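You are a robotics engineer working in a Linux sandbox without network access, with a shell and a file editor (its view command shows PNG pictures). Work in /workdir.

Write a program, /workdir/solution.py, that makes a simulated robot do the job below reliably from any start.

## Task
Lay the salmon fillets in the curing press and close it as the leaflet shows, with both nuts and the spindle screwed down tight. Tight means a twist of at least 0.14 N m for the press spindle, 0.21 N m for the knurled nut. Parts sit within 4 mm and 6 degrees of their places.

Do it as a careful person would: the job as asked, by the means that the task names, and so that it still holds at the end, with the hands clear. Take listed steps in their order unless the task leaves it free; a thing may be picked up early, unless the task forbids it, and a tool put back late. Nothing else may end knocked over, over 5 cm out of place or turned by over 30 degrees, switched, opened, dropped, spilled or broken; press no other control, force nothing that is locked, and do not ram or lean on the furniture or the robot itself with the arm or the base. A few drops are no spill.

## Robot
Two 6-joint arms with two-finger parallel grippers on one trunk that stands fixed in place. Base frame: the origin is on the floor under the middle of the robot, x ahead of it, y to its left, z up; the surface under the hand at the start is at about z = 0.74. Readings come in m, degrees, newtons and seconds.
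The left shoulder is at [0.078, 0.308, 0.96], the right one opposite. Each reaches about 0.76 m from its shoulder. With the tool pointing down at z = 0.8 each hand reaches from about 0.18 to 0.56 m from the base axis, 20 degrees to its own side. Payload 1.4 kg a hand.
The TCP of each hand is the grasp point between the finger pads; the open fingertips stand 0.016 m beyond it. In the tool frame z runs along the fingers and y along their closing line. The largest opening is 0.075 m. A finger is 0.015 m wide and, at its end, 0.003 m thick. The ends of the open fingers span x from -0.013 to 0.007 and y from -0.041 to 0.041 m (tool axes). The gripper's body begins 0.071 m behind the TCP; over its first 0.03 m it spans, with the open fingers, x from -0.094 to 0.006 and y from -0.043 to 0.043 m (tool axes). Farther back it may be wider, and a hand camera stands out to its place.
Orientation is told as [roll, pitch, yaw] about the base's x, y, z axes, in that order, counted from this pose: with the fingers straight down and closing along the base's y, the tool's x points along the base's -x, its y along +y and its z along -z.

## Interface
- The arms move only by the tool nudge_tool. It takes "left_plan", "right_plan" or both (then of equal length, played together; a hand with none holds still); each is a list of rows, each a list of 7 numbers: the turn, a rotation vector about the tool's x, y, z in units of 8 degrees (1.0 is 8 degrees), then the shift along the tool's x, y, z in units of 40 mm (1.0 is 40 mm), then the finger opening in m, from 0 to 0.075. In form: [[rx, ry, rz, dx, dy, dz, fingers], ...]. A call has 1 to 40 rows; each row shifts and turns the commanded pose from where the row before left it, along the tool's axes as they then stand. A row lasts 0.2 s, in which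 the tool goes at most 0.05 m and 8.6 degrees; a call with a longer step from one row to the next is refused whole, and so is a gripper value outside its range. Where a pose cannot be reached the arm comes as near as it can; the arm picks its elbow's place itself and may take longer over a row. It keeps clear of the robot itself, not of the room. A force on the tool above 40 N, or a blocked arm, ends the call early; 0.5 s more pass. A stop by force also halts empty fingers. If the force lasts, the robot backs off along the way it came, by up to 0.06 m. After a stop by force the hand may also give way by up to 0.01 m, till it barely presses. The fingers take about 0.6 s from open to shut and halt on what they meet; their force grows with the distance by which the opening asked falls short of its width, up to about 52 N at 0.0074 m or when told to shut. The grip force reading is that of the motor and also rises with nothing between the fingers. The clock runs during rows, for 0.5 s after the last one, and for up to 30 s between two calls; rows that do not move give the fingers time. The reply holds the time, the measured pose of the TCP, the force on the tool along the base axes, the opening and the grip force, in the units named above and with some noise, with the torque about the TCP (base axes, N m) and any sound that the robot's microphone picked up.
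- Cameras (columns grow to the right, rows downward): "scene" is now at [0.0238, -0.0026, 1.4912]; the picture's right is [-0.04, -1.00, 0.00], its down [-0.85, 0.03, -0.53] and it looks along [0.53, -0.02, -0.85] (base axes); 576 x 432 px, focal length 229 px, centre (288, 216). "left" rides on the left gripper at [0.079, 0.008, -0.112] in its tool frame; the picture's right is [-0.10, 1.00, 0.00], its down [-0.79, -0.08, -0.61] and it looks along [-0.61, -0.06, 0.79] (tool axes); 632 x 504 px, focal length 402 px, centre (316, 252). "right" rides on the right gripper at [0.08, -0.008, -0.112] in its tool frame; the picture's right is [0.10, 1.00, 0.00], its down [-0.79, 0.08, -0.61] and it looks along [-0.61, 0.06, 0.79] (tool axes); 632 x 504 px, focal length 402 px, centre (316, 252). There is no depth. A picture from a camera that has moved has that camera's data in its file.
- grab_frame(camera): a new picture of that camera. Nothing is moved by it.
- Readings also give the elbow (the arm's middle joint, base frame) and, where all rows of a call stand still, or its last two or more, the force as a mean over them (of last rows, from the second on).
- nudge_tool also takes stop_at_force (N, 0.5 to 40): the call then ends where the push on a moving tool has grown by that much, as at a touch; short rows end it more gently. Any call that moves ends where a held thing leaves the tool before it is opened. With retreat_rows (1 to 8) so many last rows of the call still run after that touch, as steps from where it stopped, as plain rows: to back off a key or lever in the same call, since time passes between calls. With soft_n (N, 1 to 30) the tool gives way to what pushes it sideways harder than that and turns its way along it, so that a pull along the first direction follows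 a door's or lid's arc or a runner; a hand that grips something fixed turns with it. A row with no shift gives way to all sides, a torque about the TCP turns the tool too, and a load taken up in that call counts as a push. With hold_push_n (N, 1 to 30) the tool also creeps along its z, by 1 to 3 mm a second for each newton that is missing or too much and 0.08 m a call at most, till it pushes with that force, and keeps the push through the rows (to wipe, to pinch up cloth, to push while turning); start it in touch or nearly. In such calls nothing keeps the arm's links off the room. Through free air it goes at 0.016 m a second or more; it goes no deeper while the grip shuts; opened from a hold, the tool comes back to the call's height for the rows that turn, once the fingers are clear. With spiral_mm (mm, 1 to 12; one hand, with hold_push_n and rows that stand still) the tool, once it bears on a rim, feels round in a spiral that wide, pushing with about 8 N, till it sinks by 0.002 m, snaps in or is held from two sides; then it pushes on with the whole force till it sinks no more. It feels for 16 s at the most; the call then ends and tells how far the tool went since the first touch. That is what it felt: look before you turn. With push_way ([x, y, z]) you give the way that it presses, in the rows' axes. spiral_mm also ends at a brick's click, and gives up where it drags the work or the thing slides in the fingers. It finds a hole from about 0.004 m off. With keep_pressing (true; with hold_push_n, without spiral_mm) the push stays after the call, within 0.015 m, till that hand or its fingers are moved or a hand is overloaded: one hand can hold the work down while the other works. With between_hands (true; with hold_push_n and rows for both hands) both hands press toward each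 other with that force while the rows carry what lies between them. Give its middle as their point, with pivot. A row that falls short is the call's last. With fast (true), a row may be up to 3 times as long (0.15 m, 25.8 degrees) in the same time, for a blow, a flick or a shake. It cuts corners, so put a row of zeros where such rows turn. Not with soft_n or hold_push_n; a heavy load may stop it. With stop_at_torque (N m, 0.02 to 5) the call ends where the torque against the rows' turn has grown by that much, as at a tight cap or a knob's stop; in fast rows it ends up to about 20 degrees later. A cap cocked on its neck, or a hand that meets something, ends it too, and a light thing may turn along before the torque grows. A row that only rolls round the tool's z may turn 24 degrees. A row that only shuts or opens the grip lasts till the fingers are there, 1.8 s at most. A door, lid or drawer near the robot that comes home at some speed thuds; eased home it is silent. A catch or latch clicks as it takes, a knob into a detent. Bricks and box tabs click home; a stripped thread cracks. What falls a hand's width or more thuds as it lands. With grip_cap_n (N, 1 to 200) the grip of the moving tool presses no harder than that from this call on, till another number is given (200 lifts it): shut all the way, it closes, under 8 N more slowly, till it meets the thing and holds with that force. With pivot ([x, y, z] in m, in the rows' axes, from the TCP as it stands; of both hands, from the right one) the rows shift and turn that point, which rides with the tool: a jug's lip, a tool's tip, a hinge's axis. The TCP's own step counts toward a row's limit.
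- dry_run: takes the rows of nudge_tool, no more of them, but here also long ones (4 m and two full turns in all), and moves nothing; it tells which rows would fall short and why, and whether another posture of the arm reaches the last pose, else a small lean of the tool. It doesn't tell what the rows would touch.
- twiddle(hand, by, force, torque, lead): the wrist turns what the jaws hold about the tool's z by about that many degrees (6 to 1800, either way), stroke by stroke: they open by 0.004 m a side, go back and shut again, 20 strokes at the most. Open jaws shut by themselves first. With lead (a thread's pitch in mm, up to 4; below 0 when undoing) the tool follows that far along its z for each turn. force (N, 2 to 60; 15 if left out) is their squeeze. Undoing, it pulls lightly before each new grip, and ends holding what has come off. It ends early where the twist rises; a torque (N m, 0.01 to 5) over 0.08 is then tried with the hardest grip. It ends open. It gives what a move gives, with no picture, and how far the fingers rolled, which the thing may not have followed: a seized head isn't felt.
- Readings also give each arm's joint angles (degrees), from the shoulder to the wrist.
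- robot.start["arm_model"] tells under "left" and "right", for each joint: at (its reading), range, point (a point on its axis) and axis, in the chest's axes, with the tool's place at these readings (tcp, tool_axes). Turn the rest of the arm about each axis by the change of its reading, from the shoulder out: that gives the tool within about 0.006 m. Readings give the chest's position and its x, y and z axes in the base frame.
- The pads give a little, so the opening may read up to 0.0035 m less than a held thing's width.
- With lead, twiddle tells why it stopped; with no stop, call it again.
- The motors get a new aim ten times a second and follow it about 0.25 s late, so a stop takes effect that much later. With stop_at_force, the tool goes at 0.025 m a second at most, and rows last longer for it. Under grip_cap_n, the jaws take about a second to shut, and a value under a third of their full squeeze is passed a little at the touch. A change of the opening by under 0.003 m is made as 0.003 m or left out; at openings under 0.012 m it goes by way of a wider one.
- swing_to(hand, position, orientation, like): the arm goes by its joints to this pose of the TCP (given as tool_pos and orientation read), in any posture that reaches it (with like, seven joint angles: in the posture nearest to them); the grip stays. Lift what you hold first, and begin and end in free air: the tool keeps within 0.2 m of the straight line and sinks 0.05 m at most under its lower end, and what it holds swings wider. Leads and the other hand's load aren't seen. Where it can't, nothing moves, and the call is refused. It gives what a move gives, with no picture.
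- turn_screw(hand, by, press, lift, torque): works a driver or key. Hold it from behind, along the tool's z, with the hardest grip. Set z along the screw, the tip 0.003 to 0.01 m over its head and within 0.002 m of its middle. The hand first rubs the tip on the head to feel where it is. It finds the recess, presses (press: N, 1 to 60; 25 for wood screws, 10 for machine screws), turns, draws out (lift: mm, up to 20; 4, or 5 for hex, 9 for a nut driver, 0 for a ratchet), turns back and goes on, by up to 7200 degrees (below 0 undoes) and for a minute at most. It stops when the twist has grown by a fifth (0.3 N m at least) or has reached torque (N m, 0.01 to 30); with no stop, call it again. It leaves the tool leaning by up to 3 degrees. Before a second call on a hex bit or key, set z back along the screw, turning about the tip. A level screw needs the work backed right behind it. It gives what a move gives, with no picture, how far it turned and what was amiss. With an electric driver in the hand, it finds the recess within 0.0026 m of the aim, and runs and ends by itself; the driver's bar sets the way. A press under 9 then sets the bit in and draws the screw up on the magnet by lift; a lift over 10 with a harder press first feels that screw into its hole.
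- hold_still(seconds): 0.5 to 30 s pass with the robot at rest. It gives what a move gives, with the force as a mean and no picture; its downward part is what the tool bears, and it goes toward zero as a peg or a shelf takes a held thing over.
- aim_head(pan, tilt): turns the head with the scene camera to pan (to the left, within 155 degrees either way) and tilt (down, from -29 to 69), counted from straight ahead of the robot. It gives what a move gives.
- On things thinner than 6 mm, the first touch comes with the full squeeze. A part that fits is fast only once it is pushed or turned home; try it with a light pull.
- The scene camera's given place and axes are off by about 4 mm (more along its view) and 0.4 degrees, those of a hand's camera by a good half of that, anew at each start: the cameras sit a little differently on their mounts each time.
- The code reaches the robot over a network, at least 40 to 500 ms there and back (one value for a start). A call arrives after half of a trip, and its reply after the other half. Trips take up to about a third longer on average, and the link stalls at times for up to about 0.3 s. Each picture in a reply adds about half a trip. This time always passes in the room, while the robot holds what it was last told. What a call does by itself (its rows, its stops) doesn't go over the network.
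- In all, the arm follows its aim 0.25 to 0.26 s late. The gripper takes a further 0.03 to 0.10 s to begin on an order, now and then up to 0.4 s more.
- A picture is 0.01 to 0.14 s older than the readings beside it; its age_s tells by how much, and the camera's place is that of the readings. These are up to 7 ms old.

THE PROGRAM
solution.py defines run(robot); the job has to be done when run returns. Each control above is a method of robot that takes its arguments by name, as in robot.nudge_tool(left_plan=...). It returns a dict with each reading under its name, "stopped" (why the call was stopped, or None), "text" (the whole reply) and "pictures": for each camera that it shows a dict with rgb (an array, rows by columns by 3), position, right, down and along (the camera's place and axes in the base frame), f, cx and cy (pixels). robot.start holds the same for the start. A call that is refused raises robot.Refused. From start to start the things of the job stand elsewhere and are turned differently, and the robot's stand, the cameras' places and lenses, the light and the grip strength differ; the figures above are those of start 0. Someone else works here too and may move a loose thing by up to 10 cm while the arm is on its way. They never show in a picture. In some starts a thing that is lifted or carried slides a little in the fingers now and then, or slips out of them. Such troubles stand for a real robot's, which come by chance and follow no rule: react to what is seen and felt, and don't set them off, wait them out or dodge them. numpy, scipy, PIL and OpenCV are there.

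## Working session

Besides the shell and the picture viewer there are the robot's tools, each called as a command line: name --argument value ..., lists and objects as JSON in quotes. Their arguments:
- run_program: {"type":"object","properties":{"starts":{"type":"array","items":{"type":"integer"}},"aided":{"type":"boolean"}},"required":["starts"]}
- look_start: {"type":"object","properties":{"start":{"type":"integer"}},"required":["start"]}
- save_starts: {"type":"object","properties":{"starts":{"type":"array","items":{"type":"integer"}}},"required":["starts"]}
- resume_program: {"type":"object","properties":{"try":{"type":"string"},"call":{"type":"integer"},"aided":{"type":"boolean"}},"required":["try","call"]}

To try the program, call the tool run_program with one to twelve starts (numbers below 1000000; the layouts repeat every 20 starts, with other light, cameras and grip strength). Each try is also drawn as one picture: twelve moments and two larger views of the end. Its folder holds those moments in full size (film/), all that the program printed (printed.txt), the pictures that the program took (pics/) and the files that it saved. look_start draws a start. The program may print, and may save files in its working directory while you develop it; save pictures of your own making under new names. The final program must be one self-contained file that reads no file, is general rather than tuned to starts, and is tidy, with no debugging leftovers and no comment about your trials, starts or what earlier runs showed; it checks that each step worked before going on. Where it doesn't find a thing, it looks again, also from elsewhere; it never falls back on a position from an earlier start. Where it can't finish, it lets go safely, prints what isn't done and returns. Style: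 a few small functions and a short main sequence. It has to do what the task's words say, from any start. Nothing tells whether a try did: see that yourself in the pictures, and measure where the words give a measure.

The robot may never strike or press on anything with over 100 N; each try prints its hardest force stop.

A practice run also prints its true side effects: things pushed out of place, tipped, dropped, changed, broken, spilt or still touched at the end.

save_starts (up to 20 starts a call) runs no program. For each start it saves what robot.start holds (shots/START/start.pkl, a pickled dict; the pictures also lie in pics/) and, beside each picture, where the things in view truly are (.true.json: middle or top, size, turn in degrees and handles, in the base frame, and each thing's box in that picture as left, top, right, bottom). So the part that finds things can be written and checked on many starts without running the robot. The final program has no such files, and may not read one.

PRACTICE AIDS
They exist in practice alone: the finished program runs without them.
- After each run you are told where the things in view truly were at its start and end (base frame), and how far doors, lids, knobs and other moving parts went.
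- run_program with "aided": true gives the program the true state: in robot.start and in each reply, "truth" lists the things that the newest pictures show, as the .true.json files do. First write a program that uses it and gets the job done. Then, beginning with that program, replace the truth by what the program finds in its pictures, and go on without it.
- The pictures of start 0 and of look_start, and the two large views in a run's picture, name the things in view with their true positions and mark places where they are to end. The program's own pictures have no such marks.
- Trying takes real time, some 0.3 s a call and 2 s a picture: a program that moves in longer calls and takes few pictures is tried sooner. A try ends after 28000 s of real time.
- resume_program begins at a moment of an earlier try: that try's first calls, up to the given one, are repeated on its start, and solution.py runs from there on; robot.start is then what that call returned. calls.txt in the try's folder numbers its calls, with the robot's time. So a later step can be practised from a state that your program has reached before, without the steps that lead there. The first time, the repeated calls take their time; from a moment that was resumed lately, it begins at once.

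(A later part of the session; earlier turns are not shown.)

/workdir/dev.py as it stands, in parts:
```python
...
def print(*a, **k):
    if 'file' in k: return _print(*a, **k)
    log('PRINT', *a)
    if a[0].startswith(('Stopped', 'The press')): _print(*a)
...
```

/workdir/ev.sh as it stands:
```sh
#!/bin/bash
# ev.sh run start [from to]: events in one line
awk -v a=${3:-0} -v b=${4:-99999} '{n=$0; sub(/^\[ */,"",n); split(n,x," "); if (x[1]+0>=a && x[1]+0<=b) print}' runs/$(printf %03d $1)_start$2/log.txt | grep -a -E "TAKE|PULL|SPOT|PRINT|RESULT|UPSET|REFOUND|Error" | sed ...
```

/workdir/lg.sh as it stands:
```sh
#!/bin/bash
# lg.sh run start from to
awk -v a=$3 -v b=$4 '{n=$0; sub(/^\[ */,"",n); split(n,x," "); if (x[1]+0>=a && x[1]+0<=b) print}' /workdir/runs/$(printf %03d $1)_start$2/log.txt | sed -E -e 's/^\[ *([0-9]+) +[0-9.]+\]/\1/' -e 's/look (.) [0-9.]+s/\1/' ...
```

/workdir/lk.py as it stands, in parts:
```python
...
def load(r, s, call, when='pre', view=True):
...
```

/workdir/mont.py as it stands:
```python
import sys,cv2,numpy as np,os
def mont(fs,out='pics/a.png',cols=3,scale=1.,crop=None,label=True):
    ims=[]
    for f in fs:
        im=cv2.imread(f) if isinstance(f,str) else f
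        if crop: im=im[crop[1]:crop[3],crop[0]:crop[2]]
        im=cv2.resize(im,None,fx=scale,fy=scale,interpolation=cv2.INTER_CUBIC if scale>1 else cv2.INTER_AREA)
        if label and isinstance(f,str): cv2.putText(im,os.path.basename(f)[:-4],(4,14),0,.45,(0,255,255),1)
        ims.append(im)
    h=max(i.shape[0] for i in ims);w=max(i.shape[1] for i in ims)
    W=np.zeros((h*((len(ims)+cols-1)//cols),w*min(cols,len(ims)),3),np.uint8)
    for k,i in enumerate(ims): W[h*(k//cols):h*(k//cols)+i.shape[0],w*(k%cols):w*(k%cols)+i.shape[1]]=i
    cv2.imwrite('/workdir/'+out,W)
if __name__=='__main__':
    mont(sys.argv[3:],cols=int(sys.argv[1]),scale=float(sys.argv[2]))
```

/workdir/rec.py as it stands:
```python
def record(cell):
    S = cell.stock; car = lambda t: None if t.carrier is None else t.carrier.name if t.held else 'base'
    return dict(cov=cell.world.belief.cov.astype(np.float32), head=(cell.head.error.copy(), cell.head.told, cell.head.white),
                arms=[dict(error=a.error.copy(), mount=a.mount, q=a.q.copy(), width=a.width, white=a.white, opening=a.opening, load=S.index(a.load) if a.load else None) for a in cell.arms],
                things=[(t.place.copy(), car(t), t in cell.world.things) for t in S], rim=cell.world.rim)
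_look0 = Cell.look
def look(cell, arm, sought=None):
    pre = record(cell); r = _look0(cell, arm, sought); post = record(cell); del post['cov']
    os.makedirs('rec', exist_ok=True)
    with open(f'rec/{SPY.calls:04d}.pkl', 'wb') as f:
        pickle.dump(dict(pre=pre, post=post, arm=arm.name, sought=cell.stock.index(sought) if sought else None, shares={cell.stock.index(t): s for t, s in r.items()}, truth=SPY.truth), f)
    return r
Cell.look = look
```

```bash
cd /workdir && ./ev.sh 44 218 500 970; ./lg.sh 44 218 510 600 | grep -v trim | cut -c1-150 | head -70
```

```text
506 cap r w37 l1 t38; 544 cap rR w37 l0 t10; 557 pla r w28 l0 t10; 568 ! fingers have missed the ; 570 pla r w28 l0 t10; 581 ! fingers have missed the ; 583 pla r w28 l0 t10; 591 ! fingers have missed the ; 593 pla r w28 l0 t10; 605 ! fingers have missed the ; 607 pla r w28 l0 t10; 615 ! fingers have missed the ; 617 pla r w28 l0 t10; 628 ! fingers have missed the ; 630 pla r w28 l0 t10; 638 ! fingers have missed the ; 640 pla r w28 l0 t10; 649 ! fingers have missed the ; 651 pla r w28 l0 t10; 661 ! fingers have missed the ; 663 pla r w28 l0 t10; 672 ! fingers have missed the ; 674 pla r w28 l0 t10; 682 ! fingers have missed the ; 684 pla r w28 l0 t10; 695 ! fingers have missed the ; 697 pla r w28 l0 t10; 705 ! fingers have missed the ; 707 pla r w28 l0 t10; 715 ! fingers have missed the ; 717 pla r w28 l0 t10; 728 ! fingers have missed the ; 730 pla r w28 l0 t10; 739 ! fingers have missed the ; 741 pla r w28 l0 t10; 751 ! fingers have missed the ; 753 pla r w28 l0 t10; 763 ! fingers have missed the ; 765 pla r w28 l0 t10; 776 ! fingers have missed the ; 778 pla r w28 l0 t10; 789 ! fingers have missed the ; 791 pla r w28 l0 t10; 801 ! fingers have missed the ; 803 pla r w28 l0 t10; 813 ! fingers have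 missed the ; 815 pla r w28 l0 t10; 824 ! fingers have missed the ; 826 pla r w28 l0 t10; 837 ! fingers have missed the ; 839 pla r w28 l0 t10; 848 ! fingers have missed the ; 850 pla r w28 l0 t10; 859 ! fingers have missed the ; 861 pla r w28 l0 t10; 870 ! fingers have missed the ; 872 pla r w28 l0 t10; 880 ! fingers have missed the ; 882 pla r w28 l0 t10; 890 ! fingers have missed the ; 892 pla r w28 l0 t10; 900 ! fingers have missed the ; 902 pla r w28 l0 t10; 911 ! fingers have missed the ; 913 pla r w28 l0 t10; 923 ! fingers have missed the ; 925 pla r w28 l0 t10; 936 ! fingers have missed the ; 938 pla r w28 l0 t10; 947 ! fingers have missed the ; 949 pla r w28 l0 t10; 958 ! fingers have missed the ; 960 pla r w28 l0 t10; 970 ! fingers have missed the ; 970 PRINT Stopped, as the is not in its place. Not done: press plate, thrust cap, press beam, collar, collar, knurled nut, knurled nut, press spindle
512 r w49.8 cap 0.59 err[1 -0 -1] tilt 1/0
518 r w35.8 cap 0.63 err[2 -0 -1] tilt 2/0 inhand [7 0.1 18 ]
522 r w35.8 cap 0.80 err[2 0 -2] tilt 1/3 inhand [6.9 0 18.1] off [0.2 0.5 29.5] turn -0.1 lean 1.0 | low: fillet0.5
522 view l cap dist 0.35 az 127 el 30 1s
524 r w35.8 cap 0.79 err[2 0 -2] tilt 1/3 inhand [6.8 0 18.1] off [0.2 0.5 29.5] turn -0.1 lean 1.1 | low: fillet0.5
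525 l w74.9 cap 0.65 err[1 -0 -2] tilt 1/3 inhand [7.2 -0 17.5] off [-0.2 0.9 29.7] turn -0.1 lean 1.0
527 r w35.8 cap 0.79 err[0 -0 -1] tilt 0/2 inhand [7.1 -0 17.5] off [0.7 -0.4 14.5] turn -0.0 lean 0.5 | low: fillet0.5
528 l w74.9 cap 0.58 err[0 -0 -1] tilt 1/2 inhand [7.2 -0 17.3] off [0.6 -0.3 14.6] turn -0.0 lean 0.6
529 creep [-0.3 -0.5 -12.1] went [0.9 -0.9 -12.4] F [-2.2 -0.4 0.6] -> [0.2 0.2 2.5]
530 r w35.8 cap 0.72 err[-0 0 -1] tilt 1/1 inhand [7.2 0 17.4] off [0 -0.8 2 ] turn -0.3 lean 0.8 | low: fillet0.5
531 l w74.9 cap 0.57 err[-0 0 -1] tilt 1/1 inhand [7.2 0 17.3] off [-0.2 -0.5 2.3] turn -0.3 lean 0.7
533 r w35.8 cap 0.69 err[0 1 -1] tilt 0/1 inhand [7.3 0 17.3] off [0.3 -1.2 1 ] turn -0.2 lean 0.2 | low: fillet0.5
534 l w74.9 cap 0.63 err[0 0 -1] tilt 0/1 inhand [7.3 0 17.2] off [0.2 -1.1 1.1] turn -0.2 lean 0.1
538 l w74.9 cap 0.75 err[1 0 -1] tilt 0/0 off [-0 -0.9 0.5] turn -0.1 lean 0.2
539 view r cap dist 0.22 az -149 el 22 3s
541 r w74.9 cap 0.76 err[0 1 -1] tilt 0/0 off [0 -0.8 0.3] turn -0.1 lean 0.6 | low: fillet0.4
541 SEATED cap [0 -0.8 0.3] turn -0.1 lean 0.6
542 SNAP 3 thrust cap
542 view r plate dist 0.26 az 176 el 42 3s
544 r w74.9 plate 0.77 err[0 -0 -0] tilt 0/0 off [0.7 -4.3 -0.2] turn -0.1 lean 0.1 | low: fillet0.5
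544 NOT SEATED plate [0.7 -4.3 -0.2] turn -0.1 lean 0.1
544 TAKE cap [461.3 -61.8 830.2] right ROUGH cost 0.1 w37 lean 0 tilt 10 swing 0 open 59 at [0 0 8]
546 r w58.9 cap 0.90 err[0 1 -1] tilt 0/0
550 r w58.9 cap 0.92 err[0 1 -1] tilt 0/0
554 ! nudge_tool stopped in row 7 (right hand): the held thing left the tool; the commanded pose is now the measured one
555 view r plate dist 0.26 az 176 el 42 3s
557 r w75.0 plate 0.63 err[1 -0 -0] tilt 0/0 off [-0 -6.8 -0.1] turn -0.2 lean 0.1
557 NOT SEATED plate [-0 -6.8 -0.1] turn -0.2 lean 0.1
557 TAKE plate [463.6 -62.5 812.1] right cost 0.3 w28 lean 0 tilt 10 swing 0 open 40 at [0 0 18]
559 r w41.0 plate 0.76 err[0 -0 -0] tilt 0/0 off [-0.1 -6.5 -0.1] turn -0.1 lean 0.1
563 r w41.0 plate 0.80 err[-1 -0 -0] tilt 0/0 off [-0.1 -6.4 -0.1] turn -0.1 lean 0.1 | low: fillet0.2 fillet0.5
568 PRINT press plate: the fingers have missed the press plate
568 view r plate dist 0.26 az 175 el 42 3s
570 r w75.0 plate 0.67 err[-0 -0 -0] tilt 0/0 off [-0.2 -6.9 -0.1] turn -0.1 lean 0.2 | low: fillet0.4
570 NOT SEATED plate [-0.2 -6.9 -0.1] turn -0.1 lean 0.2
570 TAKE plate [463.7 -62.6 812.1] right cost 0.3 w28 lean 0 tilt 10 swing 0 open 40 at [0 0 18]
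572 r w41.0 plate 0.78 err[-0 -0 -0] tilt 0/0 off [-0.2 -7 -0.2] turn -0.2 lean 0.2 | low: fillet0.5
577 r w41.0 plate 0.78 err[-0 -0 -0] tilt 0/0 off [-0.2 -7 -0.3] turn -0.1 lean 0.1 | low: fillet0.4
581 PRINT press plate: the fingers have missed the press plate
581 view r plate dist 0.26 az -147 el 49 3s
583 r w74.9 plate 0.85 err[0 0 -0] tilt 0/0 off [-0.9 -7.3 -0 ] turn -0.2 lean 0.2 | low: fillet0.5
583 NOT SEATED plate [-0.9 -7.3 -0 ] turn -0.2 lean 0.2
583 TAKE plate [464.1 -63.4 812.1] right cost 0.2 w28 lean 0 tilt 10 swing 0 open 40 at [0 0 18]
585 r w41.0 plate 0.77 err[0 0 -0] tilt 0/0 off [-0.8 -7.3 -0.1] turn -0.2 lean 0.1 | low: fillet0.5
587 r w41.0 plate 0.73 err[-1 0 -0] tilt 0/0 off [-0.8 -7.4 -0.2] turn -0.2 lean 0.1 | low: fillet0.5
591 PRINT press plate: the fingers have missed the press plate
591 view r plate dist 0.26 az -147 el 49 3s
593 r w75.0 plate 0.87 err[-0 -0 -0] tilt 0/0 off [-1.4 -7.6 -0 ] turn -0.1 lean 0.2 | low: fillet0.5
593 NOT SEATED plate [-1.4 -7.6 -0 ] turn -0.1 lean 0.2
593 TAKE plate [464.4 -63.8 812.2] right cost 0.3 w28 lean 0 tilt 10 swing 0 open 40 at [0 0 18]
595 r w41.0 plate 0.76 err[-0 -0 -0] tilt 0/0 off [-1.2 -7.6 -0.1] turn -0.1 lean 0.1 | low: fillet0.5
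598 r w41.0 plate 0.80 err[-0 -0 -0] tilt 0/0 off [-1.1 -7.6 -0.1] turn -0.1 lean 0.1 | low: fillet0.4
```

```bash
cd /workdir && for v in 6 9 10 11 12; do echo v$v; grep -h -n "spin('y', 2\.\|2\.2 \*\|2\.2" src_v$v/*.py | grep -i "spin" | cut -c1-200; done; ./ev.sh 44 204 600 1743 | cut -c1-1500; python3 audit.py 044 204 "thrust cap" | tail -22 | cut -c1-170
```

```text
v6
153:            peck(cell, arm, lambda: seat(task.entry) @ shift(x) @ spin('y', 2.2 * np.sign(x)) @ shift(-x), [x, 0, 0])
v9
145:            peck(cell, arm, lambda: seat(entry) @ shift(x) @ spin('y', 2.2 * np.sign(x)) @ shift(-x), [x, 0, 0])
v10
147:            peck(cell, arm, lambda: seat(entry) @ shift(x) @ spin('y', 2.2 * np.sign(x)) @ shift(-x), [x, 0, 0])
v11
151:            peck(cell, arm, lambda: seat(entry) @ shift(x) @ spin('y', 2.2 * np.sign(x)) @ shift(-x), [x, 0, 0])
v12
151:            peck(cell, arm, lambda: seat(entry) @ shift(x) @ spin('y', 2.2 * np.sign(x)) @ shift(-x), [x, 0, 0])
631 ! does not go on; > 0 18s; 647 ! has moved; 649 cap l w37 l0 t10; 675 ! has shifted in the hand; > 0 9s; 688 cap l w37 l0 t20; 728 cap lR w37 l0 t10; > 0 8s; 758 PULL bea; 771 ! has moved; 773 bea r w38 l0 t38; 836 col l w28 l0 t30; 859 ! collar has shifted in the hand; > 0 10s; 872 col r w28 l0 t20; 932 col l w28 l0 t20; 975 nut r w30 l0 t20; 1035 nut l w30 l0 t10; 1344 spi rR w12 l74 t45; > 74 2s; 1367 spi r w47 l73 t10; 1378 ! right arm was stopped: stopped in row 10 (right hand): the held thing left the tool; the commanded pose is now the measured one; 1383 ! is not where it was x2; 1393 ! has moved; 1395 ! is not where it was x2; 1403 ! cannot be gripped; 1405 ! is not where it was x4; 1423 ! has moved; 1427 ! is not where it was x3; 1440 ! cannot be gripped; 1442 ! is not where it was x5; 1464 !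 has moved; 1467 ! is not where it was; 1472 ! has moved; 1475 ! is not where it was; 1480 ! has moved x3; 1488 spi lR w15 l72 t38; > 74 1s; 1511 spi l w47 l73 t-0; 1513 ! is not where it was; 1517 ! has moved; 1519 spi l w47 l73 t-0; 1742 PRINT The packed and screwed down.
714 cap0 [-1  2] y-11 t1 z99; 717 cap0 [-1  2] y-11 t0 z98; 722 cap0 [-1  3] y-11 t0 z98; 
```

View /workdir/runs/044_start204/film.png

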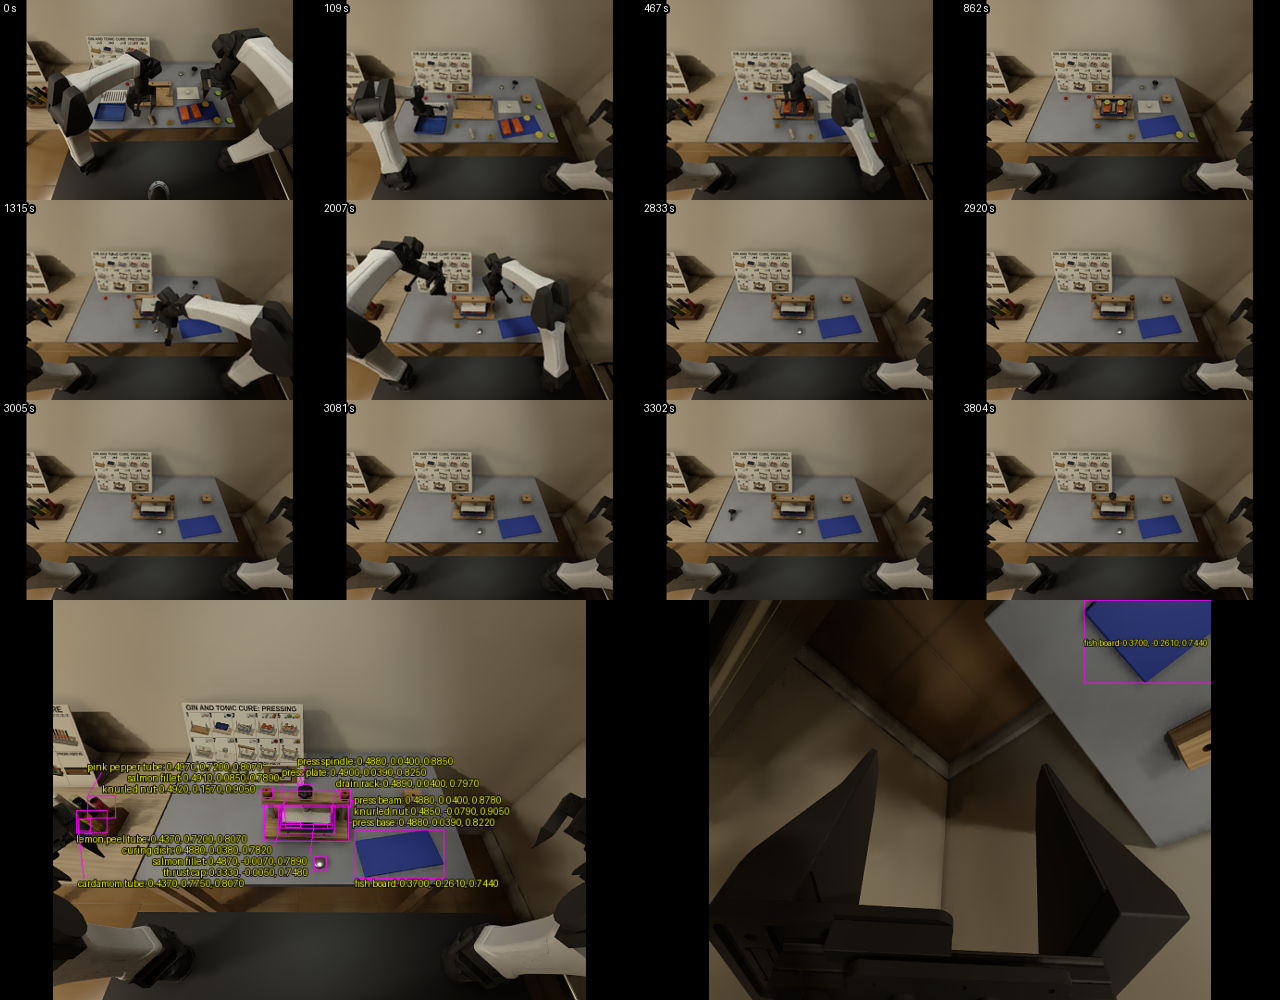

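```bash
cd /workdir && for v in 1 2 3 4 5; do echo v$v; grep -h -n -B3 -A1 "spin('y', .*2\.2\|spin('y', 2\.5\|spin('y', .*np.sign" src_v$v/h*.py | cut -c1-200; done; for d in runs/04[24]_start*; do echo -n "${d: -3} "; awk '/TAKE beam/{s=""} /creep/{c=2} /look/ && / beam / && /inhand/ && /off/ { match($0,/off \[[^]]*\]/); o=substr($0,RSTART+5,RLENGTH-6); n=split(o,a," "); match($0,/lean [0-9.]+/); k++; if(k%2==0) s=s (c>0?" *":" ") int(a[3]) "/" substr($0,RSTART+5,RLENGTH-5); c--} /SNAP . press beam/{print s; exit}' $d/log.txt; done | cut -c1-230
```

```text
v1
v2
v3
v4
123-        return release(cell, arm, thing.pose[2, 3])
124-    if thing.kind is BEAM:
125-        far = STUD_X / 1000 * -np.sign(arm.grip.site[0, 3] + arm.grip.tool[0, 3])
126:        peck(cell, arm, lambda: seat(task.entry) @ shift(far) @ spin('y', 2.2 * np.sign(far)) @ shift(-far), [far, 0, 0])
127:        peck(cell, arm, lambda: seat(task.entry) @ shift(-far) @ spin('y', 2.2 * np.sign(far)) @ shift(far), [-far, 0, 0])
128-    elif thing.kind in (COLLAR, CAP):
v5
150-    if thing.kind in (BEAM, COLLAR, CAP, SPINDLE):
151-        far = STUD_X / 1000 * (1 if arm.grip.tool[0, 3] < 0 else -1)
152-        for x in (far, -far) if thing.kind is BEAM else (0,):
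153:            peck(cell, arm, lambda: seat(task.entry) @ shift(x) @ spin('y', 2.2 * np.sign(x)) @ shift(-x), [x, 0, 0])
154-        any(sinks(cell, arm, seat) for _ in range(3))
140  *47/0.7 50/2.6 46/2.8 *37/1.3 45/2.5 *32/3.2 41/1.3 44/1.5 *30/1.4 19/1.0 19/1.4 0/0.6
141  *47/3.4 51/1.1 46/2.4 42/2.7 *34/3.0 40/1.0 44/2.0 *33/1.5 0/0.3
142  *51/0.6 47/2.4 43/2.7 *38/3.0 44/1.2 *31/1.4 18/0.8 19/0.5 20/0.5
143  *51/0.6 46/2.5 42/2.7 45/2.4 *36/2.5 43/2.0 *33/1.6 0/0.3
144  *47/0.9 50/0.7 44/2.8 44/2.8 *39/3.0 42/0.7 45/1.4 *32/1.9 19/0.3 1/0.6
146  *45/1.6 49/1.2 48/2.5 *38/2.3 36/0.6 42/0.2 *37/1.7 35/1.3 48/1.5 *29/1.6 7/0.1
148  *49/0.4 45/2.4 45/2.2 *32/2.8 44/1.9 *33/1.6 9/3.8 1/0.4
149  *50/0.4 45/2.3 46/2.1 *39/1.9 47/2.4 *36/2.8 41/0.3 45/2.1 *34/1.6 5/0.6
151  *52/0.4 51/0.4 45/2.3 *36/3.2 42/0.6 44/1.6 *33/1.8 5/2.3 1/0.4
152  *50/1.1 44/2.4 46/2.4 *32/3.4 41/0.1 46/1.9 *40/1.4 43/1.9 *37/2.0 6/0.5
156  *49/1.0 41/2.7 44/2.6 *36/3.2 37/1.4 36/2.3 36/2.9 *31/3.4 42/1.5 42/1.5 *34/2.3 4/0.9
159  *47/0.4 53/1.4 51/2.3 42/1.8 *36/0.8 45/2.4 *37/0.7 39/2.6 41/2.1 39/1.9 *31/2.2 38/1.1 45/1.5 *28/1.4 19/0.6 19/0.9 0/0.2
200 203  *49/0.3 45/2.2 44/2.2 *35/0.3 40/1.9 47/1.9 *28/2.8 44/2.0 46/2.0 *31/1.2 4/0.4
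204  *50/0.4 47/2.3 *36/3.1 41/0.7 47/2.0 46/1.6 *36/1.3 45/1.7 *35/1.3 4/0.5
208  *49/0.3 50/2.2 39/1.2 46/2.5 *35/2.5 45/1.9 *35/1.6 19/0.9 1/0.3
210  *46/1.0 50/1.0 46/2.4 *41/2.4 44/2.4 *40/2.0 44/2.7 48/2.4 *43/2.2 46/2.4 *39/2.2 47/2.0 *37/2.2 39/0.9 45/1.2 *31/2.0 2/0.2
212  47/1.2 47/1.1 51/1.1 52/2.1 47/2.3 *38/2.4 40/0.6 47/2.2 *40/2.2 49/2.3 *36/1.3 44/1.9 46/2.0 *33/1.7 28/3.8 28/3.9 28/3.9 43/1.1 *39/2.2 47/2.1 *36/2.4 42/1.3 *36/0.4 43/1.9 *34/1.9 4/0.6
213  42/4.2 50/0.6 44/2.1 *36/2.4 45/2.1 *34/1.2 44/2.0 *33/1.8 2/0.1
214  50/0.5 50/0.7 47/2.3 47/2.3 *37/2.9 44/1.8 *33/1.9 2/0.3
215  *47/0.9 50/0.5 44/2.9 *39/2.3 44/2.5 *38/2.9 43/0.7 43/2.0 *33/1.9 5/0.3
216  *49/0.6 44/2.9 44/2.8 *34/3.4 41/0.5 44/1.6 *33/1.4 1/0.3
217  *45/0.7 53/1.1 49/2.4 44/2.5 *31/2.9 41/1.0 45/1.2 *30/1.0 3/1.4
218 
```

```bash
cd /workdir && ./lg.sh 44 204 1376 1490 | grep -v -E "trim|view" | cut -c1-110 | head -60; python3 - <<'EOF'
import pickle,glob
for f in sorted(glob.glob('/workdir/runs/044_start204/rec/1[34]*.pkl')):
    r=pickle.load(open(f,'rb'))
    t=[(x['centre'],x['yaw'],x['tilt']) for x in r['truth'] or [] if x['name']=='press spindle']
    if 1378<int(f[-8:-4])<1490 and t: print(f[-8:-4],t,end='; ')
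EOF
```

```text
1376 r w46.7 spindl 0.86 err[-2 -1 0] tilt 74/74 inhand [65.1 -0.4 11.9] | low: plate0.3
1378 ! nudge_tool heard: thud | stopped in row 10 (right hand): the held thing left the tool; the commanded po
1378 PRINT press spindle: the right arm was stopped: stopped in row 10 (right hand): the held thing left the t
1383 r w75.0 spindl 0.42 err[-143 -194 58] tilt 179/73 | low: spindl0.4
1383 PRINT press spindle: the press spindle is not where it was
1388 r w75.0 spindl 0.38 err[-142 -220 24] tilt 74/73 | low: spindl0.4
1388 PRINT press spindle: the press spindle is not where it was
1393 r w75.0 spindl 1.00 err[-42 -213 -2] tilt 77/73
1393 PRINT press spindle: the press spindle has moved
1395 r w75.0 spindl 0.05 err[-42 -213 -2] tilt 77/73 | low: spindl0.1 fillet0.2
1395 PRINT press spindle: the press spindle is not where it was
1399 r w75.0 spindl 0.13 err[-134 -231 24] tilt 74/73 | low: spindl0.1
1399 PRINT press spindle: the press spindle is not where it was
1403 r w75.0 spindl 0.50 err[-143 -193 57] tilt 179/73 | low: spindl0.5
1403 PRINT press spindle: the press spindle cannot be gripped
1405 r w75.0 spindl 0.44 err[-143 -193 57] tilt 179/73 | low: spindl0.4
1405 PRINT press spindle: the press spindle is not where it was
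1409 r w75.0 spindl 0.12 err[-134 -231 24] tilt 74/73 | low: spindl0.1 fillet0.4 sachet0.4
1409 PRINT press spindle: the press spindle is not where it was
1413 r w75.0 spindl 0.25 err[-144 -227 23] tilt 75/73 | low: spindl0.3 fillet0.4 sachet0.5
1413 PRINT press spindle: the press spindle is not where it was
1418 r w75.0 spindl 0.20 err[-144 -226 23] tilt 75/73 | low: spindl0.2
1418 PRINT press spindle: the press spindle is not where it was
1423 r w75.0 spindl 1.00 err[-55 -189 45] tilt 180/73
1423 PRINT press spindle: the press spindle has moved
1427 r w75.0 spindl 0.20 err[-55 -189 45] tilt 180/73 | low: spindl0.2
1427 PRINT press spindle: the press spindle is not where it was
1432 r w75.0 spindl 0.29 err[-145 -191 57] tilt 179/73 | low: spindl0.3
1432 PRINT press spindle: the press spindle is not where it was
1436 r w75.0 spindl 0.15 err[-199 -194 36] tilt 74/73 | low: spindl0.2
1436 PRINT press spindle: the press spindle is not where it was
1440 r w75.0 spindl 0.54 err[-145 -190 57] tilt 179/73 | low: spindl0.5
1440 PRINT press spindle: the press spindle cannot be gripped
1442 r w75.0 spindl 0.27 err[-145 -190 57] tilt 179/73 | low: spindl0.3
1442 PRINT press spindle: the press spindle is not where it was
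1446 r w75.0 spindl 0.12 err[-134 -231 24] tilt 74/73 | low: spindl0.1 sachet0.2
1446 PRINT press spindle: the press spindle is not where it was
1450 r w75.0 spindl 0.38 err[-136 -216 24] tilt 73/73 | low: spindl0.4 fillet0.3
1450 PRINT press spindle: the press spindle is not where it was
1454 r w75.0 spindl 0.34 err[-136 -216 24] tilt 73/73 | low: spindl0.3 fillet0.3
1454 PRINT press spindle: the press spindle is not where it was
1459 r w75.0 spindl 0.30 err[-141 -221 24] tilt 74/73 | low: spindl0.3
1459 PRINT press spindle: the press spindle is not where it was
1464 r w75.0 spindl 1.00 err[-46 -196 79] tilt 74/73 | low: fillet0.2
1464 PRINT press spindle: the press spindle has moved
1467 r w75.0 spindl 0.01 err[-46 -196 79] tilt 74/73 | low: spindl0.0 rack0.5
1467 PRINT press spindle: the press spindle is not where it was
1472 r w75.0 spindl 1.00 err[-42 -191 80] tilt 74/73 | low: fillet0.1
1472 PRINT press spindle: the press spindle has moved
1475 r w75.0 spindl 0.01 err[-42 -191 80] tilt 74/73 | low: spindl0.0
1475 PRINT press spindle: the press spindle is not where it was
1480 r w75.0 spindl 1.00 err[-61 -195 35] tilt 66/73 | low: fillet0.3
1480 PRINT press spindle: the press spindle has moved
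1483 r w75.0 spindl 1.00 err[-50 -75 21] tilt 0/73 | low: fillet0.1
1483 PRINT press spindle: the press spindle has moved
1486 l w74.8 spindl 1.00 err[2 -2 1] tilt 72/73
1486 PRINT press spindle: the press spindle has moved
1488 l w74.8 spindl 0.91 err[1 -1 1] tilt 72/73
1488 TAKE spindl [633.4 167.2 745.7] left ROUGH cost 2.8 w15 lean 72 tilt 38 swing 0 open 37 at [-16.3 -6.4 66
1383 [([0.608, 0.15, 0.756], 139.0, 73)]; 1388 [([0.608, 0.15, 0.756], 139.0, 73)]; 1393 [([0.608, 0.15, 0.756], 139.0, 73)]; 1395 [([0.608, 0.15, 0.756], 139.0, 73)]; 1399 [([0.608, 0.15, 0.756], 139.0, 73)]; 1403 [([0.608, 0.15, 0.756], 139.0, 73)]; 1405 [([0.608, 0.15, 0.756], 139.0, 73)]; 1409 [([0.608, 0.15, 0.756], 139.0, 73)]; 1413 [([0.608, 0.15, 0.756], 139.0, 73)]; 1418 [([0.608, 0.15, 0.756], 139.0, 73)]; 1423 [([0.608, 0.15, 0.756], 139.0, 73)]; 1427 [([0.608, 0.15, 0.756], 139.0, 73)]; 1432 [([0.608, 0.15, 0.756], 139.0, 73)]; 1436 [([0.608, 0.15, 0.756], 139.0, 73)]; 1440 [([0.608, 0.15, 0.756], 139.0, 73)]; 1442 [([0.608, 0.15, 0.756], 139.0, 73)]; 1446 [([0.608, 0.15, 0.756], 139.0, 73)]; 1450 [([0.608, 0.15, 0.756], 139.0, 73)]; 1454 [([0.608, 0.15, 0.756], 139.0, 73)]; 1459 [([0.608, 0.15, 0.756], 139.0, 73)]; 1464 [([0.608, 0.15, 0.756], 139.0, 73)]; 1467 [([0.608, 0.15, 0.756], 139.0, 73)]; 1472 [([0.608, 0.15, 0.756], 139.0, 73)]; 1475 [([0.608, 0.15, 0.756], 139.0, 73)]; 1480 [([0.608, 0.15, 0.756], 139.0, 73)]; 1483 [([0.608, 0.15, 0.756], 139.0, 73)]; 1486 [([0.608, 0.15, 0.756], 139.0, 73)]; 1488 [([0.608, 0.15, 0.756], 139.0, 73)]; 
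```

```bash
cd /workdir && cat t95.py | cut -c1-200; ls *.py | tr '\n' ' ' | cut -c1-900; cat rp.py 2>/dev/null | cut -c1-220 | head -30
```

```text
"""true offset of a part before its release, and what take-back, opening and rise add"""
import sys,glob,re,collections,numpy as np,nud
from audit import SE
D=collections.defaultdict(list)
for r in sys.argv[1:]:
  for d in glob.glob(f'runs/{int(r):03d}_start*'):
    kinds={int(re.match(r'\[ *(\d+)',l)[1]):l.split('TAKE')[1].split()[0] for l in open(d+'/log.txt',errors='ignore') if 'TAKE' in l}
    S=list(nud.stream(d)); B=None; O=[]
    for c,st,T,R in S:
        B=next((t for t in T if t[0]=='press base'),B); o={}
        if B:
            a=np.radians(B[2]); M=np.array([[np.cos(a),np.sin(a)],[-np.sin(a),np.cos(a)]]); h=min((R[s+'_tool_pos'] for s in('left','right')),key=lambda p:np.linalg.norm(np.subtract(p,B[1])))
            for n,p,y,tl in sorted(T,key=lambda t:-np.linalg.norm(np.subtract(t[1],h))):
                if n in SE: o[n]=min((M@np.subtract(p,B[1])[:2]*1000-s for s in SE[n]),key=np.linalg.norm)
        O.append(o)
    for i,(c,st,T,R) in enumerate(S):
        if 'release' in st and 'jaws' in st and 'put' in st:
            k=kinds[max(x for x in kinds if x<c)]; n=next((n for n in SE if k in n),None); j=i-1-('release' in S[i-1][1]); e=i
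            while e+1<len(S) and 'release' in S[e+1][1]: e+=1
            if n and all(n in O[x] for x in(j,i,e)): D[k].append([O[j][n],O[i-1][n]-O[j][n],O[i][n]-O[i-1][n],O[e][n]-O[i][n],O[e][n]])
for k,v in D.items():
    v=np.linalg.norm(v,axis=2); print(k,len(v),'rms before/back/open/rise/end',np.sqrt((v**2).mean(0)).round(1),'max',v.max(0).round(1))
audit.py base.py cal.py dev.py dims.py e1.py e2.py e3.py e4.py e5.py ed.py errs.py kin.py lib.py lk.py main0.py mock.py mont.py nud.py p1.py pm.py rec.py rp.py slips.py solution.py t1.py t10.py t11.py t12.py t13.py t14.py t15.py t16.py t17.py t18.py t19.py t2.py t20.py t21.py t22.py t23.py t24.py t26.py t27.py t28.py t29.py t3.py t30.py t31.py t32.py t33.py t34.py t35.py t36.py t37.py t38.py t39.py t4.py t40.py t41.py t42.py t43.py t44.py t45.py t46.py t47.py t48.py t49.py t5.py t50.py t51.py t52.py t53.py t54.py t55.py t56.py t57.py t58.py t59.py t6.py t60.py t61.py t62.py t63.py t64.py t65.py t66.py t67.py t68.py t69.py t7.py t70.py t71.py t72.py t73.py t74.py t75.py t76.py t77.py t78.py t79.py t8.py t80.py t81.py t82.py t83.py t84.py t85.py t86.py t87.py t88.py t89.py t9.py t90.py t91.py t92.py t93.py t94.py t95.py t96.py t97.py t98.py t99.py tr.py track.py trc.py u1.py u2.py u3.py u4
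"""replays a recorded try through its own solution.py, writing rec/*.pkl"""
import sys, os, re, json, glob, numpy as np, cv2 as _cv
RUN = os.path.abspath(sys.argv[1]); OUT = '/tmp/rp/' + os.path.basename(RUN); os.makedirs(OUT, exist_ok=True); os.makedirs(RUN + '/rec', exist_ok=True)
if not os.path.exists(OUT + '/rec'): os.symlink(RUN + '/rec', OUT + '/rec')
exec(compile(open(RUN + '/solution.py').read() + '\n' + open('/workdir/rec.py').read(), 'solution.py', 'exec'))
os.chdir(OUT); open('log.txt', 'w')
L = open(RUN + '/calls_full.txt').read().split('\n'); CALLS = [(a.split()[1], b.strip()) for a, b in zip(L[::2], L[1::2])]
PICS = sorted(glob.glob(RUN + '/pics/*.png'), key=lambda f: int(os.path.basename(f).split('_')[0]))
def pic(f): return dict({k: np.array(v) if isinstance(v, list) else v for k, v in json.load(open(f[:-3] + 'json')).items()}, rgb=_cv.imread(f)[..., ::-1].copy())
class Fake:
    Refused = KeyError
    def __init__(s):
        s.i, s.p = 0, 3; s.start = pickle.load(open(f"/workdir/shots/{RUN.split('_start')[1]}/start.pkl", 'rb'))
    def __getattr__(s, name):
        def call(**k):
            n, text = CALLS[s.i]; s.i += 1
            if n != name: raise SystemExit(f'diverged at {s.i}: {name} for {n}')
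            if name == 'grab_frame':
                f = PICS[s.p]; s.p += 1; assert k['camera'] in f; return dict(pictures={k['camera']: pic(f)}, text='')
            r = dict(text=text, stopped=None)
            for part in text.split(' | '):
                if part.startswith('stopped in'): r['stopped'] = part
                try: r[part.split(': ')[0]] = json.loads(part.split(': ')[1])
                except Exception: pass
            return r
        return call
cv2.imwrite = lambda *a: 0
run(Fake())
```

```bash
cd /workdir && cat m.sh; ./m.sh 44 204 1383 1393 1403 1423 1464 1480 2>&1 | tail -2
```

```text
#!/bin/bash
# m.sh cols scale run:n ...
python3 - "$@" <<'P'
import sys; sys.path.insert(0,'/workdir')
from mont import mont
import cv2,glob
ims=[]
for a in sys.argv[3:]:
    p=a.split(':'); f=glob.glob(f'/workdir/runs/{int(p[0]):03d}_start{p[1]}/d{int(p[2]):04d}.jpg')[0]; im=cv2.imread(f)
    if len(p)>3:
        x,y,w,h=map(int,p[3].split(',')); im=im[y:y+h,x:x+w]
    im=cv2.resize(im,None,fx=float(sys.argv[2]),fy=float(sys.argv[2]),interpolation=cv2.INTER_AREA)
    cv2.putText(im,':'.join(p[1:3]),(4,16),0,.55,(0,255,255),1); ims.append(im)
mont(ims,cols=int(sys.argv[1]))
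P
  File "<stdin>", line 6, in <module>
IndexError: list index out of range
```

```bash
cd /workdir && ./m.sh 3 .38 44:204:1383 44:204:1393 44:204:1403 44:204:1423 44:204:1464 44:204:1480; cat lk.py | cut -c1-240 | head -30
```

```text
"""loads a recorded look into a cell of the current source"""
from lib import *
class _R:
    def __init__(s): s.start = pickle.load(open('/workdir/shots/0/start.pkl', 'rb'))
_CELL = Cell(_R()); _C = {}
def picfile(run, call):
    if run not in _C:
        calls = [int(l.split()[0]) for l in open(run + '/calls_full.txt') if l[0].isdigit() and l.split()[1] == 'grab_frame']
        fs = sorted(glob.glob(run + '/pics/*.png'), key=lambda f: int(os.path.basename(f).split('_')[0]))
        _C[run] = dict(zip(calls[::-1], fs[::-1]))
    return _C[run][call]
def rundir(r, s): return f'/workdir/runs/{r:03d}_start{s}'
def looks(r, s): return sorted(int(os.path.basename(f)[:4]) for f in glob.glob(rundir(r, s) + '/rec/*.pkl'))
def recd(r, s, call): return pickle.load(open(f'{rundir(r, s)}/rec/{call:04d}.pkl', 'rb'))
def load(r, s, call, when='pre', view=True):
    R = recd(r, s, call); st = R[when]; cell = _CELL; w = cell.world
    w.belief.cov = R['pre']['cov'].astype(float); cell.head.error, cell.head.told, cell.head.white = st['head']; w.rim = st['rim']
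    for a, d in zip(cell.arms, st['arms']):
        a.__dict__.update(d); a.error = a.error.copy(); a.load = None if d['load'] is None else cell.stock[d['load']]
        if r <= 33:
            e = a.error; L = a.links(a.q); old = shift(*e[10:13]) @ a.stance() @ a.links(a.q + np.degrees(e[:6] + np.r_[0, e[6:10] * a.weight(L, a.axes(L)), 0]))[6] @ twist(e[16:])
            e[16:] = 0; e[16:] = untwist(inv(a.tool) @ old)
    car = {None: None, 'left': cell.arms[0], 'right': cell.arms[1], 'base': cell.base}
    for t, (p, c, _) in zip(cell.stock, st['things']): t.place, t.carrier = p.copy(), car[c]
    w.things = [t for t, x in zip(cell.stock, st['things']) if x[2]]
    arm = car[R['arm']]
    if not view: return cell, arm, None, R
    if os.path.isdir(rundir(r, s) + '/pics'):
        f = picfile(rundir(r, s), call)
        v = View(dict({k: np.array(v) if isinstance(v, list) else v for k, v in json.load(open(f[:-3] + 'json')).items()}, rgb=cv2.imread(f)[..., ::-1].copy()), arm)
```

View /workdir/pics/a.png

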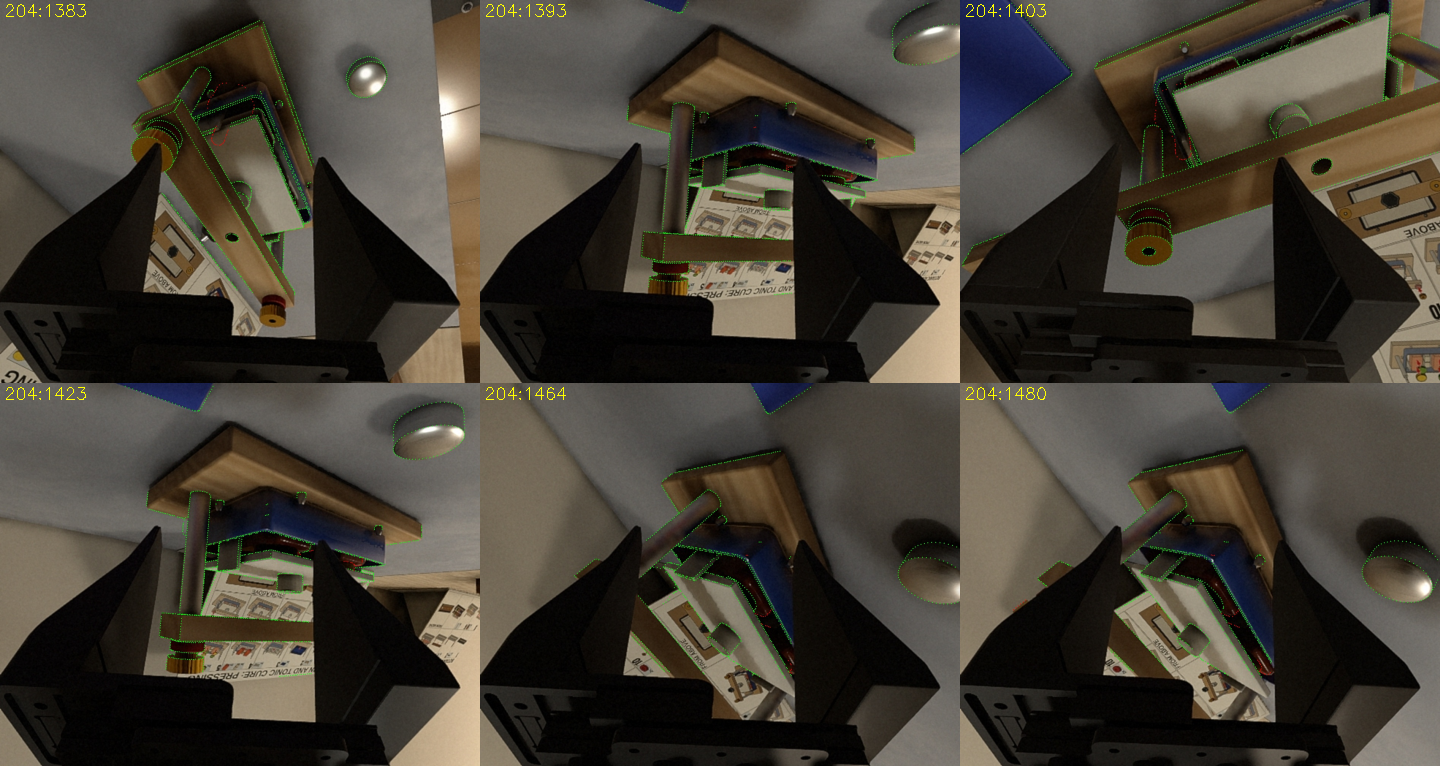

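```bash
cd /workdir && ./lg.sh 44 208 165 200 | grep -v -E "trim" | cut -c1-130; echo; ./lg.sh 44 210 208 275 | grep -v -E "trim|view" | cut -c1-130; echo; ./lg.sh 44 213 80 122 | grep -v -E "trim|view" | cut -c1-140
```

```text
165 view r fillet dist 0.24 az -144 el 49 3s
168 r w74.6 fillet 0.89 err[0 -1 0] tilt 0/0 off [0 -0.4 -0 ] turn 0.8 lean 0.0
168 SEATED fillet [0 -0.4 -0 ] turn 0.8 lean 0.0
169 SNAP 1 salmon fillet
169 view r rack dist 0.28 az -138 el 45 3s
171 r w74.6 rack 0.94 err[-0 0 0] tilt 0/0 off [1.4 -0 0 ] turn -0.1 lean 0.2
171 SEATED rack [1.4 -0 0 ] turn -0.1 lean 0.2
171 view r fillet dist 0.25 az -141 el 66 1s
173 r w74.6 fillet 0.89 err[1 -2 0] tilt 1/0 | low: sachet0.3
173 TAKE fillet [364.3 -224.9 747.7] right cost 1.7 w48 lean 1 tilt 50 swing 0 open 70 at [-8 0 16]
175 r w69.7 fillet 0.92 err[1 -2 0] tilt 1/0 | low: fillet0.3
178 r w69.7 fillet 0.36 err[1 -2 0] tilt 1/0 | low: fillet0.4 fillet0.4
178 PRINT salmon fillet: the salmon fillet is not where it was
181 view r fillet dist 0.24 az -132 el 42 1s
184 r w74.6 fillet 0.89 err[1 -1 -0] tilt 0/0
184 TAKE fillet [364.1 -224.1 747.5] right cost 1.8 w48 lean 0 tilt 50 swing 0 open 70 at [-8 0 16]
186 r w69.7 fillet 0.91 err[1 -2 0] tilt 0/0 | low: fillet0.4
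189 r w69.7 fillet 0.36 err[1 -2 0] tilt 0/0 | low: fillet0.4 fillet0.5
189 PRINT salmon fillet: the salmon fillet is not where it was
192 view r fillet dist 0.24 az -131 el 42 2s
195 r w74.6 fillet 0.93 err[1 -2 0] tilt 0/0
195 TAKE fillet [363.6 -224.7 747.8] right cost 2.0 w48 lean 0 tilt 50 swing 0 open 70 at [-8 0 16]
197 r w69.7 fillet 0.92 err[1 -2 0] tilt 0/0 | low: fillet0.5
199 r w69.7 fillet 0.33 err[1 -2 0] tilt 0/0 | low: fillet0.3 fillet0.4
199 PRINT salmon fillet: the salmon fillet is not where it was

210 r w48.2 fillet 0.56 err[2 3 -0] tilt 0/1 inhand [14.5 1.1 23.5]
216 r w75.0 fillet 0.95 err[1 2 0] tilt 0/0
216 TAKE fillet [355.8 278.8 740 ] right cost 2.5 w48 lean 0 tilt 50 swing 0 open 70 at [8 -0 18]
218 r w70.0 fillet 0.91 err[1 2 0] tilt 0/0
220 r w70.0 fillet 0.34 err[1 2 0] tilt 0/0 | low: fillet0.3
220 PRINT salmon fillet: the salmon fillet is not where it was
225 l w75.0 fillet 0.82 err[1 1 0] tilt 0/0
225 TAKE fillet [356 278.2 740 ] right cost 2.6 w48 lean 0 tilt 50 swing 0 open 70 at [-8 0 18]
229 r w70.0 fillet 0.93 err[1 1 0] tilt 0/0
233 r w70.0 fillet 0.37 err[1 1 0] tilt 0/0 | low: fillet0.4
233 PRINT salmon fillet: the salmon fillet is not where it was
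238 l w75.0 fillet 0.79 err[1 0 0] tilt 0/0
238 TAKE fillet [355.6 277.2 740 ] right cost 2.6 w48 lean 0 tilt 50 swing 0 open 70 at [-8 0 18]
242 r w70.0 fillet 0.93 err[1 0 0] tilt 0/0
245 r w70.0 fillet 0.35 err[1 0 0] tilt 0/0 | low: fillet0.3
245 PRINT salmon fillet: the salmon fillet is not where it was
250 l w75.0 fillet 0.80 err[1 1 0] tilt 0/0
250 TAKE fillet [356.1 278.1 740 ] right cost 2.6 w48 lean 0 tilt 50 swing 0 open 70 at [-8 0 18]
254 r w70.0 fillet 0.89 err[2 1 0] tilt 0/0
257 r w70.0 fillet 1.00 err[-1 3 0] tilt 0/0
264 r w46.6 fillet 0.43 err[2 2 3] tilt 1/1 inhand [12.4 0 28.9] | low: fillet0.4 collar0.3
264 PRINT salmon fillet: the salmon fillet is not in the hand as it should be
266 r w46.6 fillet 0.48 err[2 2 3] tilt 1/1 inhand [12.4 0 28.9] | low: fillet0.5 collar0.4
267 r w46.6 fillet 0.42 err[2 2 3] tilt 1/1 inhand [12.4 0 28.9] | low: fillet0.4 collar0.4

81 l w31.2 rack 0.71 err[2 -1 1] tilt 0/0 inhand [93.6 -0.6 4 ]
82 ! nudge_tool stopped in row 7 (left hand): the held thing left the tool; the commanded pose is now the measured one
82 PRINT drain rack: the left arm was stopped: stopped in row 7 (left hand): the held thing left the tool; the commanded pose is now the mea
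87 l w74.8 rack 0.98 err[3 -0 -3] tilt 1/2 | low: collar0.2
87 TAKE rack [533.1 441.3 740.1] left cost 1.3 w3 lean 1 tilt 45 swing 0 open 25 at [84.2 0 45 ]
89 l w25.1 rack 0.94 err[3 -1 -3] tilt 1/2 | low: collar0.2
93 l w25.1 rack 0.89 err[3 -1 -3] tilt 1/2
100 l w3.3 rack 0.80 err[1 -1 1] tilt 1/1 inhand [29.5 -83.8 34.7]
104 l w3.3 rack 0.87 err[-4 -1 1] tilt 1/1 inhand [29.5 -83.6 34.4] off [1.8 2.1 45.6] turn 0.4 lean 0.8
106 l w3.3 rack 0.88 err[-4 -1 1] tilt 1/1 inhand [29.4 -83.6 34.4] off [2 2.1 45.7] turn 0.6 lean 0.8
107 r w75.0 rack 0.88 err[-3 -1 1] tilt 1/1 inhand [29 -84 35.1] off [1.7 0.6 45.6] turn 0.6 lean 0.6
109 l w3.3 rack 0.88 err[-4 0 0] tilt 1/1 inhand [29 -83.9 35.1] off [1.6 1.7 36.2] turn 0.4 lean 0.8
110 r w75.0 rack 0.92 err[-3 0 0] tilt 1/1 inhand [28.8 -84.1 35.4] off [1.5 0.8 36.1] turn -0.1 lean 0.8
113 ! nudge_tool stopped in row 9 (left hand): the force on the tool passed its limit at 52 N (the readings are from after the stop); the co
113 PRINT drain rack: the left arm was stopped: stopped in row 9 (left hand): the force on the tool passed its limit at 52 N (the readings a
115 l w3.3 rack 0.82 err[-1 1 -0] tilt 2/2 inhand [28.4 -83.5 34.9] off [3.7 -3.5 25 ] turn -0.6 lean 2.4
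115 NOT SEATED rack [3.7 -3.5 25 ] turn -0.6 lean 2.4
116 l w3.3 rack 0.91 err[-1 1 -0] tilt 2/2 inhand [28.4 -83.4 34.8] off [3.7 -3.3 25 ] turn -0.6 lean 2.4
116 SPOT [462 349.4 740 ] 167 lean 0 2s
121 l w3.3 rack 0.92 err[1 -2 1] tilt 2/2 inhand [28.2 -83.5 34.9]
```

```bash
cd /workdir && for d in runs/044_start*; do echo -n "${d: -3} "; grep -E "CENTRE |KICK|SEATED rack|PRINT drain rack: there|TAKE (fillet|sachet)" $d/log.txt | sed -E 's/^\[[^]]*\] //; s/ turn.*//; s/SEATED rack//; s/TAKE (.).*/\1/; s/CENTRE.*/C/; s/ +/ /g; s/ +-?0\.[0-9]? ?\]/]/' | tr '\n' ' '; echo; done | cut -c1-420
```

```text
200  [0.8 0.2] f  [ 0.2 -0.] f  [0.5 0.3] s  [0.1 0.3] KICK C C NOT [-2.3 2.4] C  [-1.7 0.3] KICK DONE 
203  [0.7 0.2] f  [-1.1 0.5] f f f f  [-1. 0.7] s  [-1.3 0.] KICK C  [ 1.4 0.4] KICK DONE 
204  [0.4 0.1] f f  [-0. 0.] f f  [0.7 0.] s  [ 0.3 -0.1] 
208  [1.3 0.2] f  [ 1.4 -0.] f f f f f f  [ 1.8 -0.5] s  [2.2 0.1] 
210  [0.2 0.2] f  [-1.5 0.1] f f f f f f  [ 1. -0.3] s  [ 1.4 -1.] 
212  [ 0.4 -0.2] f  [-0.4 -0.8] f NOT [ 2.6 -0.9] C  [-0.1 0.6] f  [-0.4 1.] s  [-0.3 0.8] KICK C C NOT [-3.6 -0.] C PRINT drain rack: there is no room at the drain rack NOT [-3.6 0.6] C  [ 1.7 -0.8] s  [ 1.9 -0.7] KICK DONE 
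213 NOT [ 3.7 -3.5 25. ]  [ 0.4 -0.4] f  [-0.4 -1.1] f  [ 0.4 -0.7] s  [-0.2 -0.] 
214  [ 0.1 -1.5] f  [-0.3 -0.9] f  [ 0.3 -1.5] s  [ 0.2 -1.5] 
215  [-1.7 -0.8] f  [-1.8 -0.8] f  [-0.1 -0.4] s  [ 0.1 -0.4] KICK C NOT [ 2.3 -1.6] C  [ 0.5 -1.6] KICK DONE 
216  [ 0.3 -0.] f  [-0.5 0.3] f  [ 1.2 0.] s  [1.4 0.2] 
217  [0.8 0.2] f  [-0.1 -0.3] f  [-0.3 -0.3] s  [-0.2 -0.] 
218  [ 0.9 -0.5] f  [ 0.2 -0.5] f  [-0.2 -0.3] s  [-0.2 -0.1] KICK C  [-2.4 0.2] f  [-1.7 0.2] KICK DONE 
```

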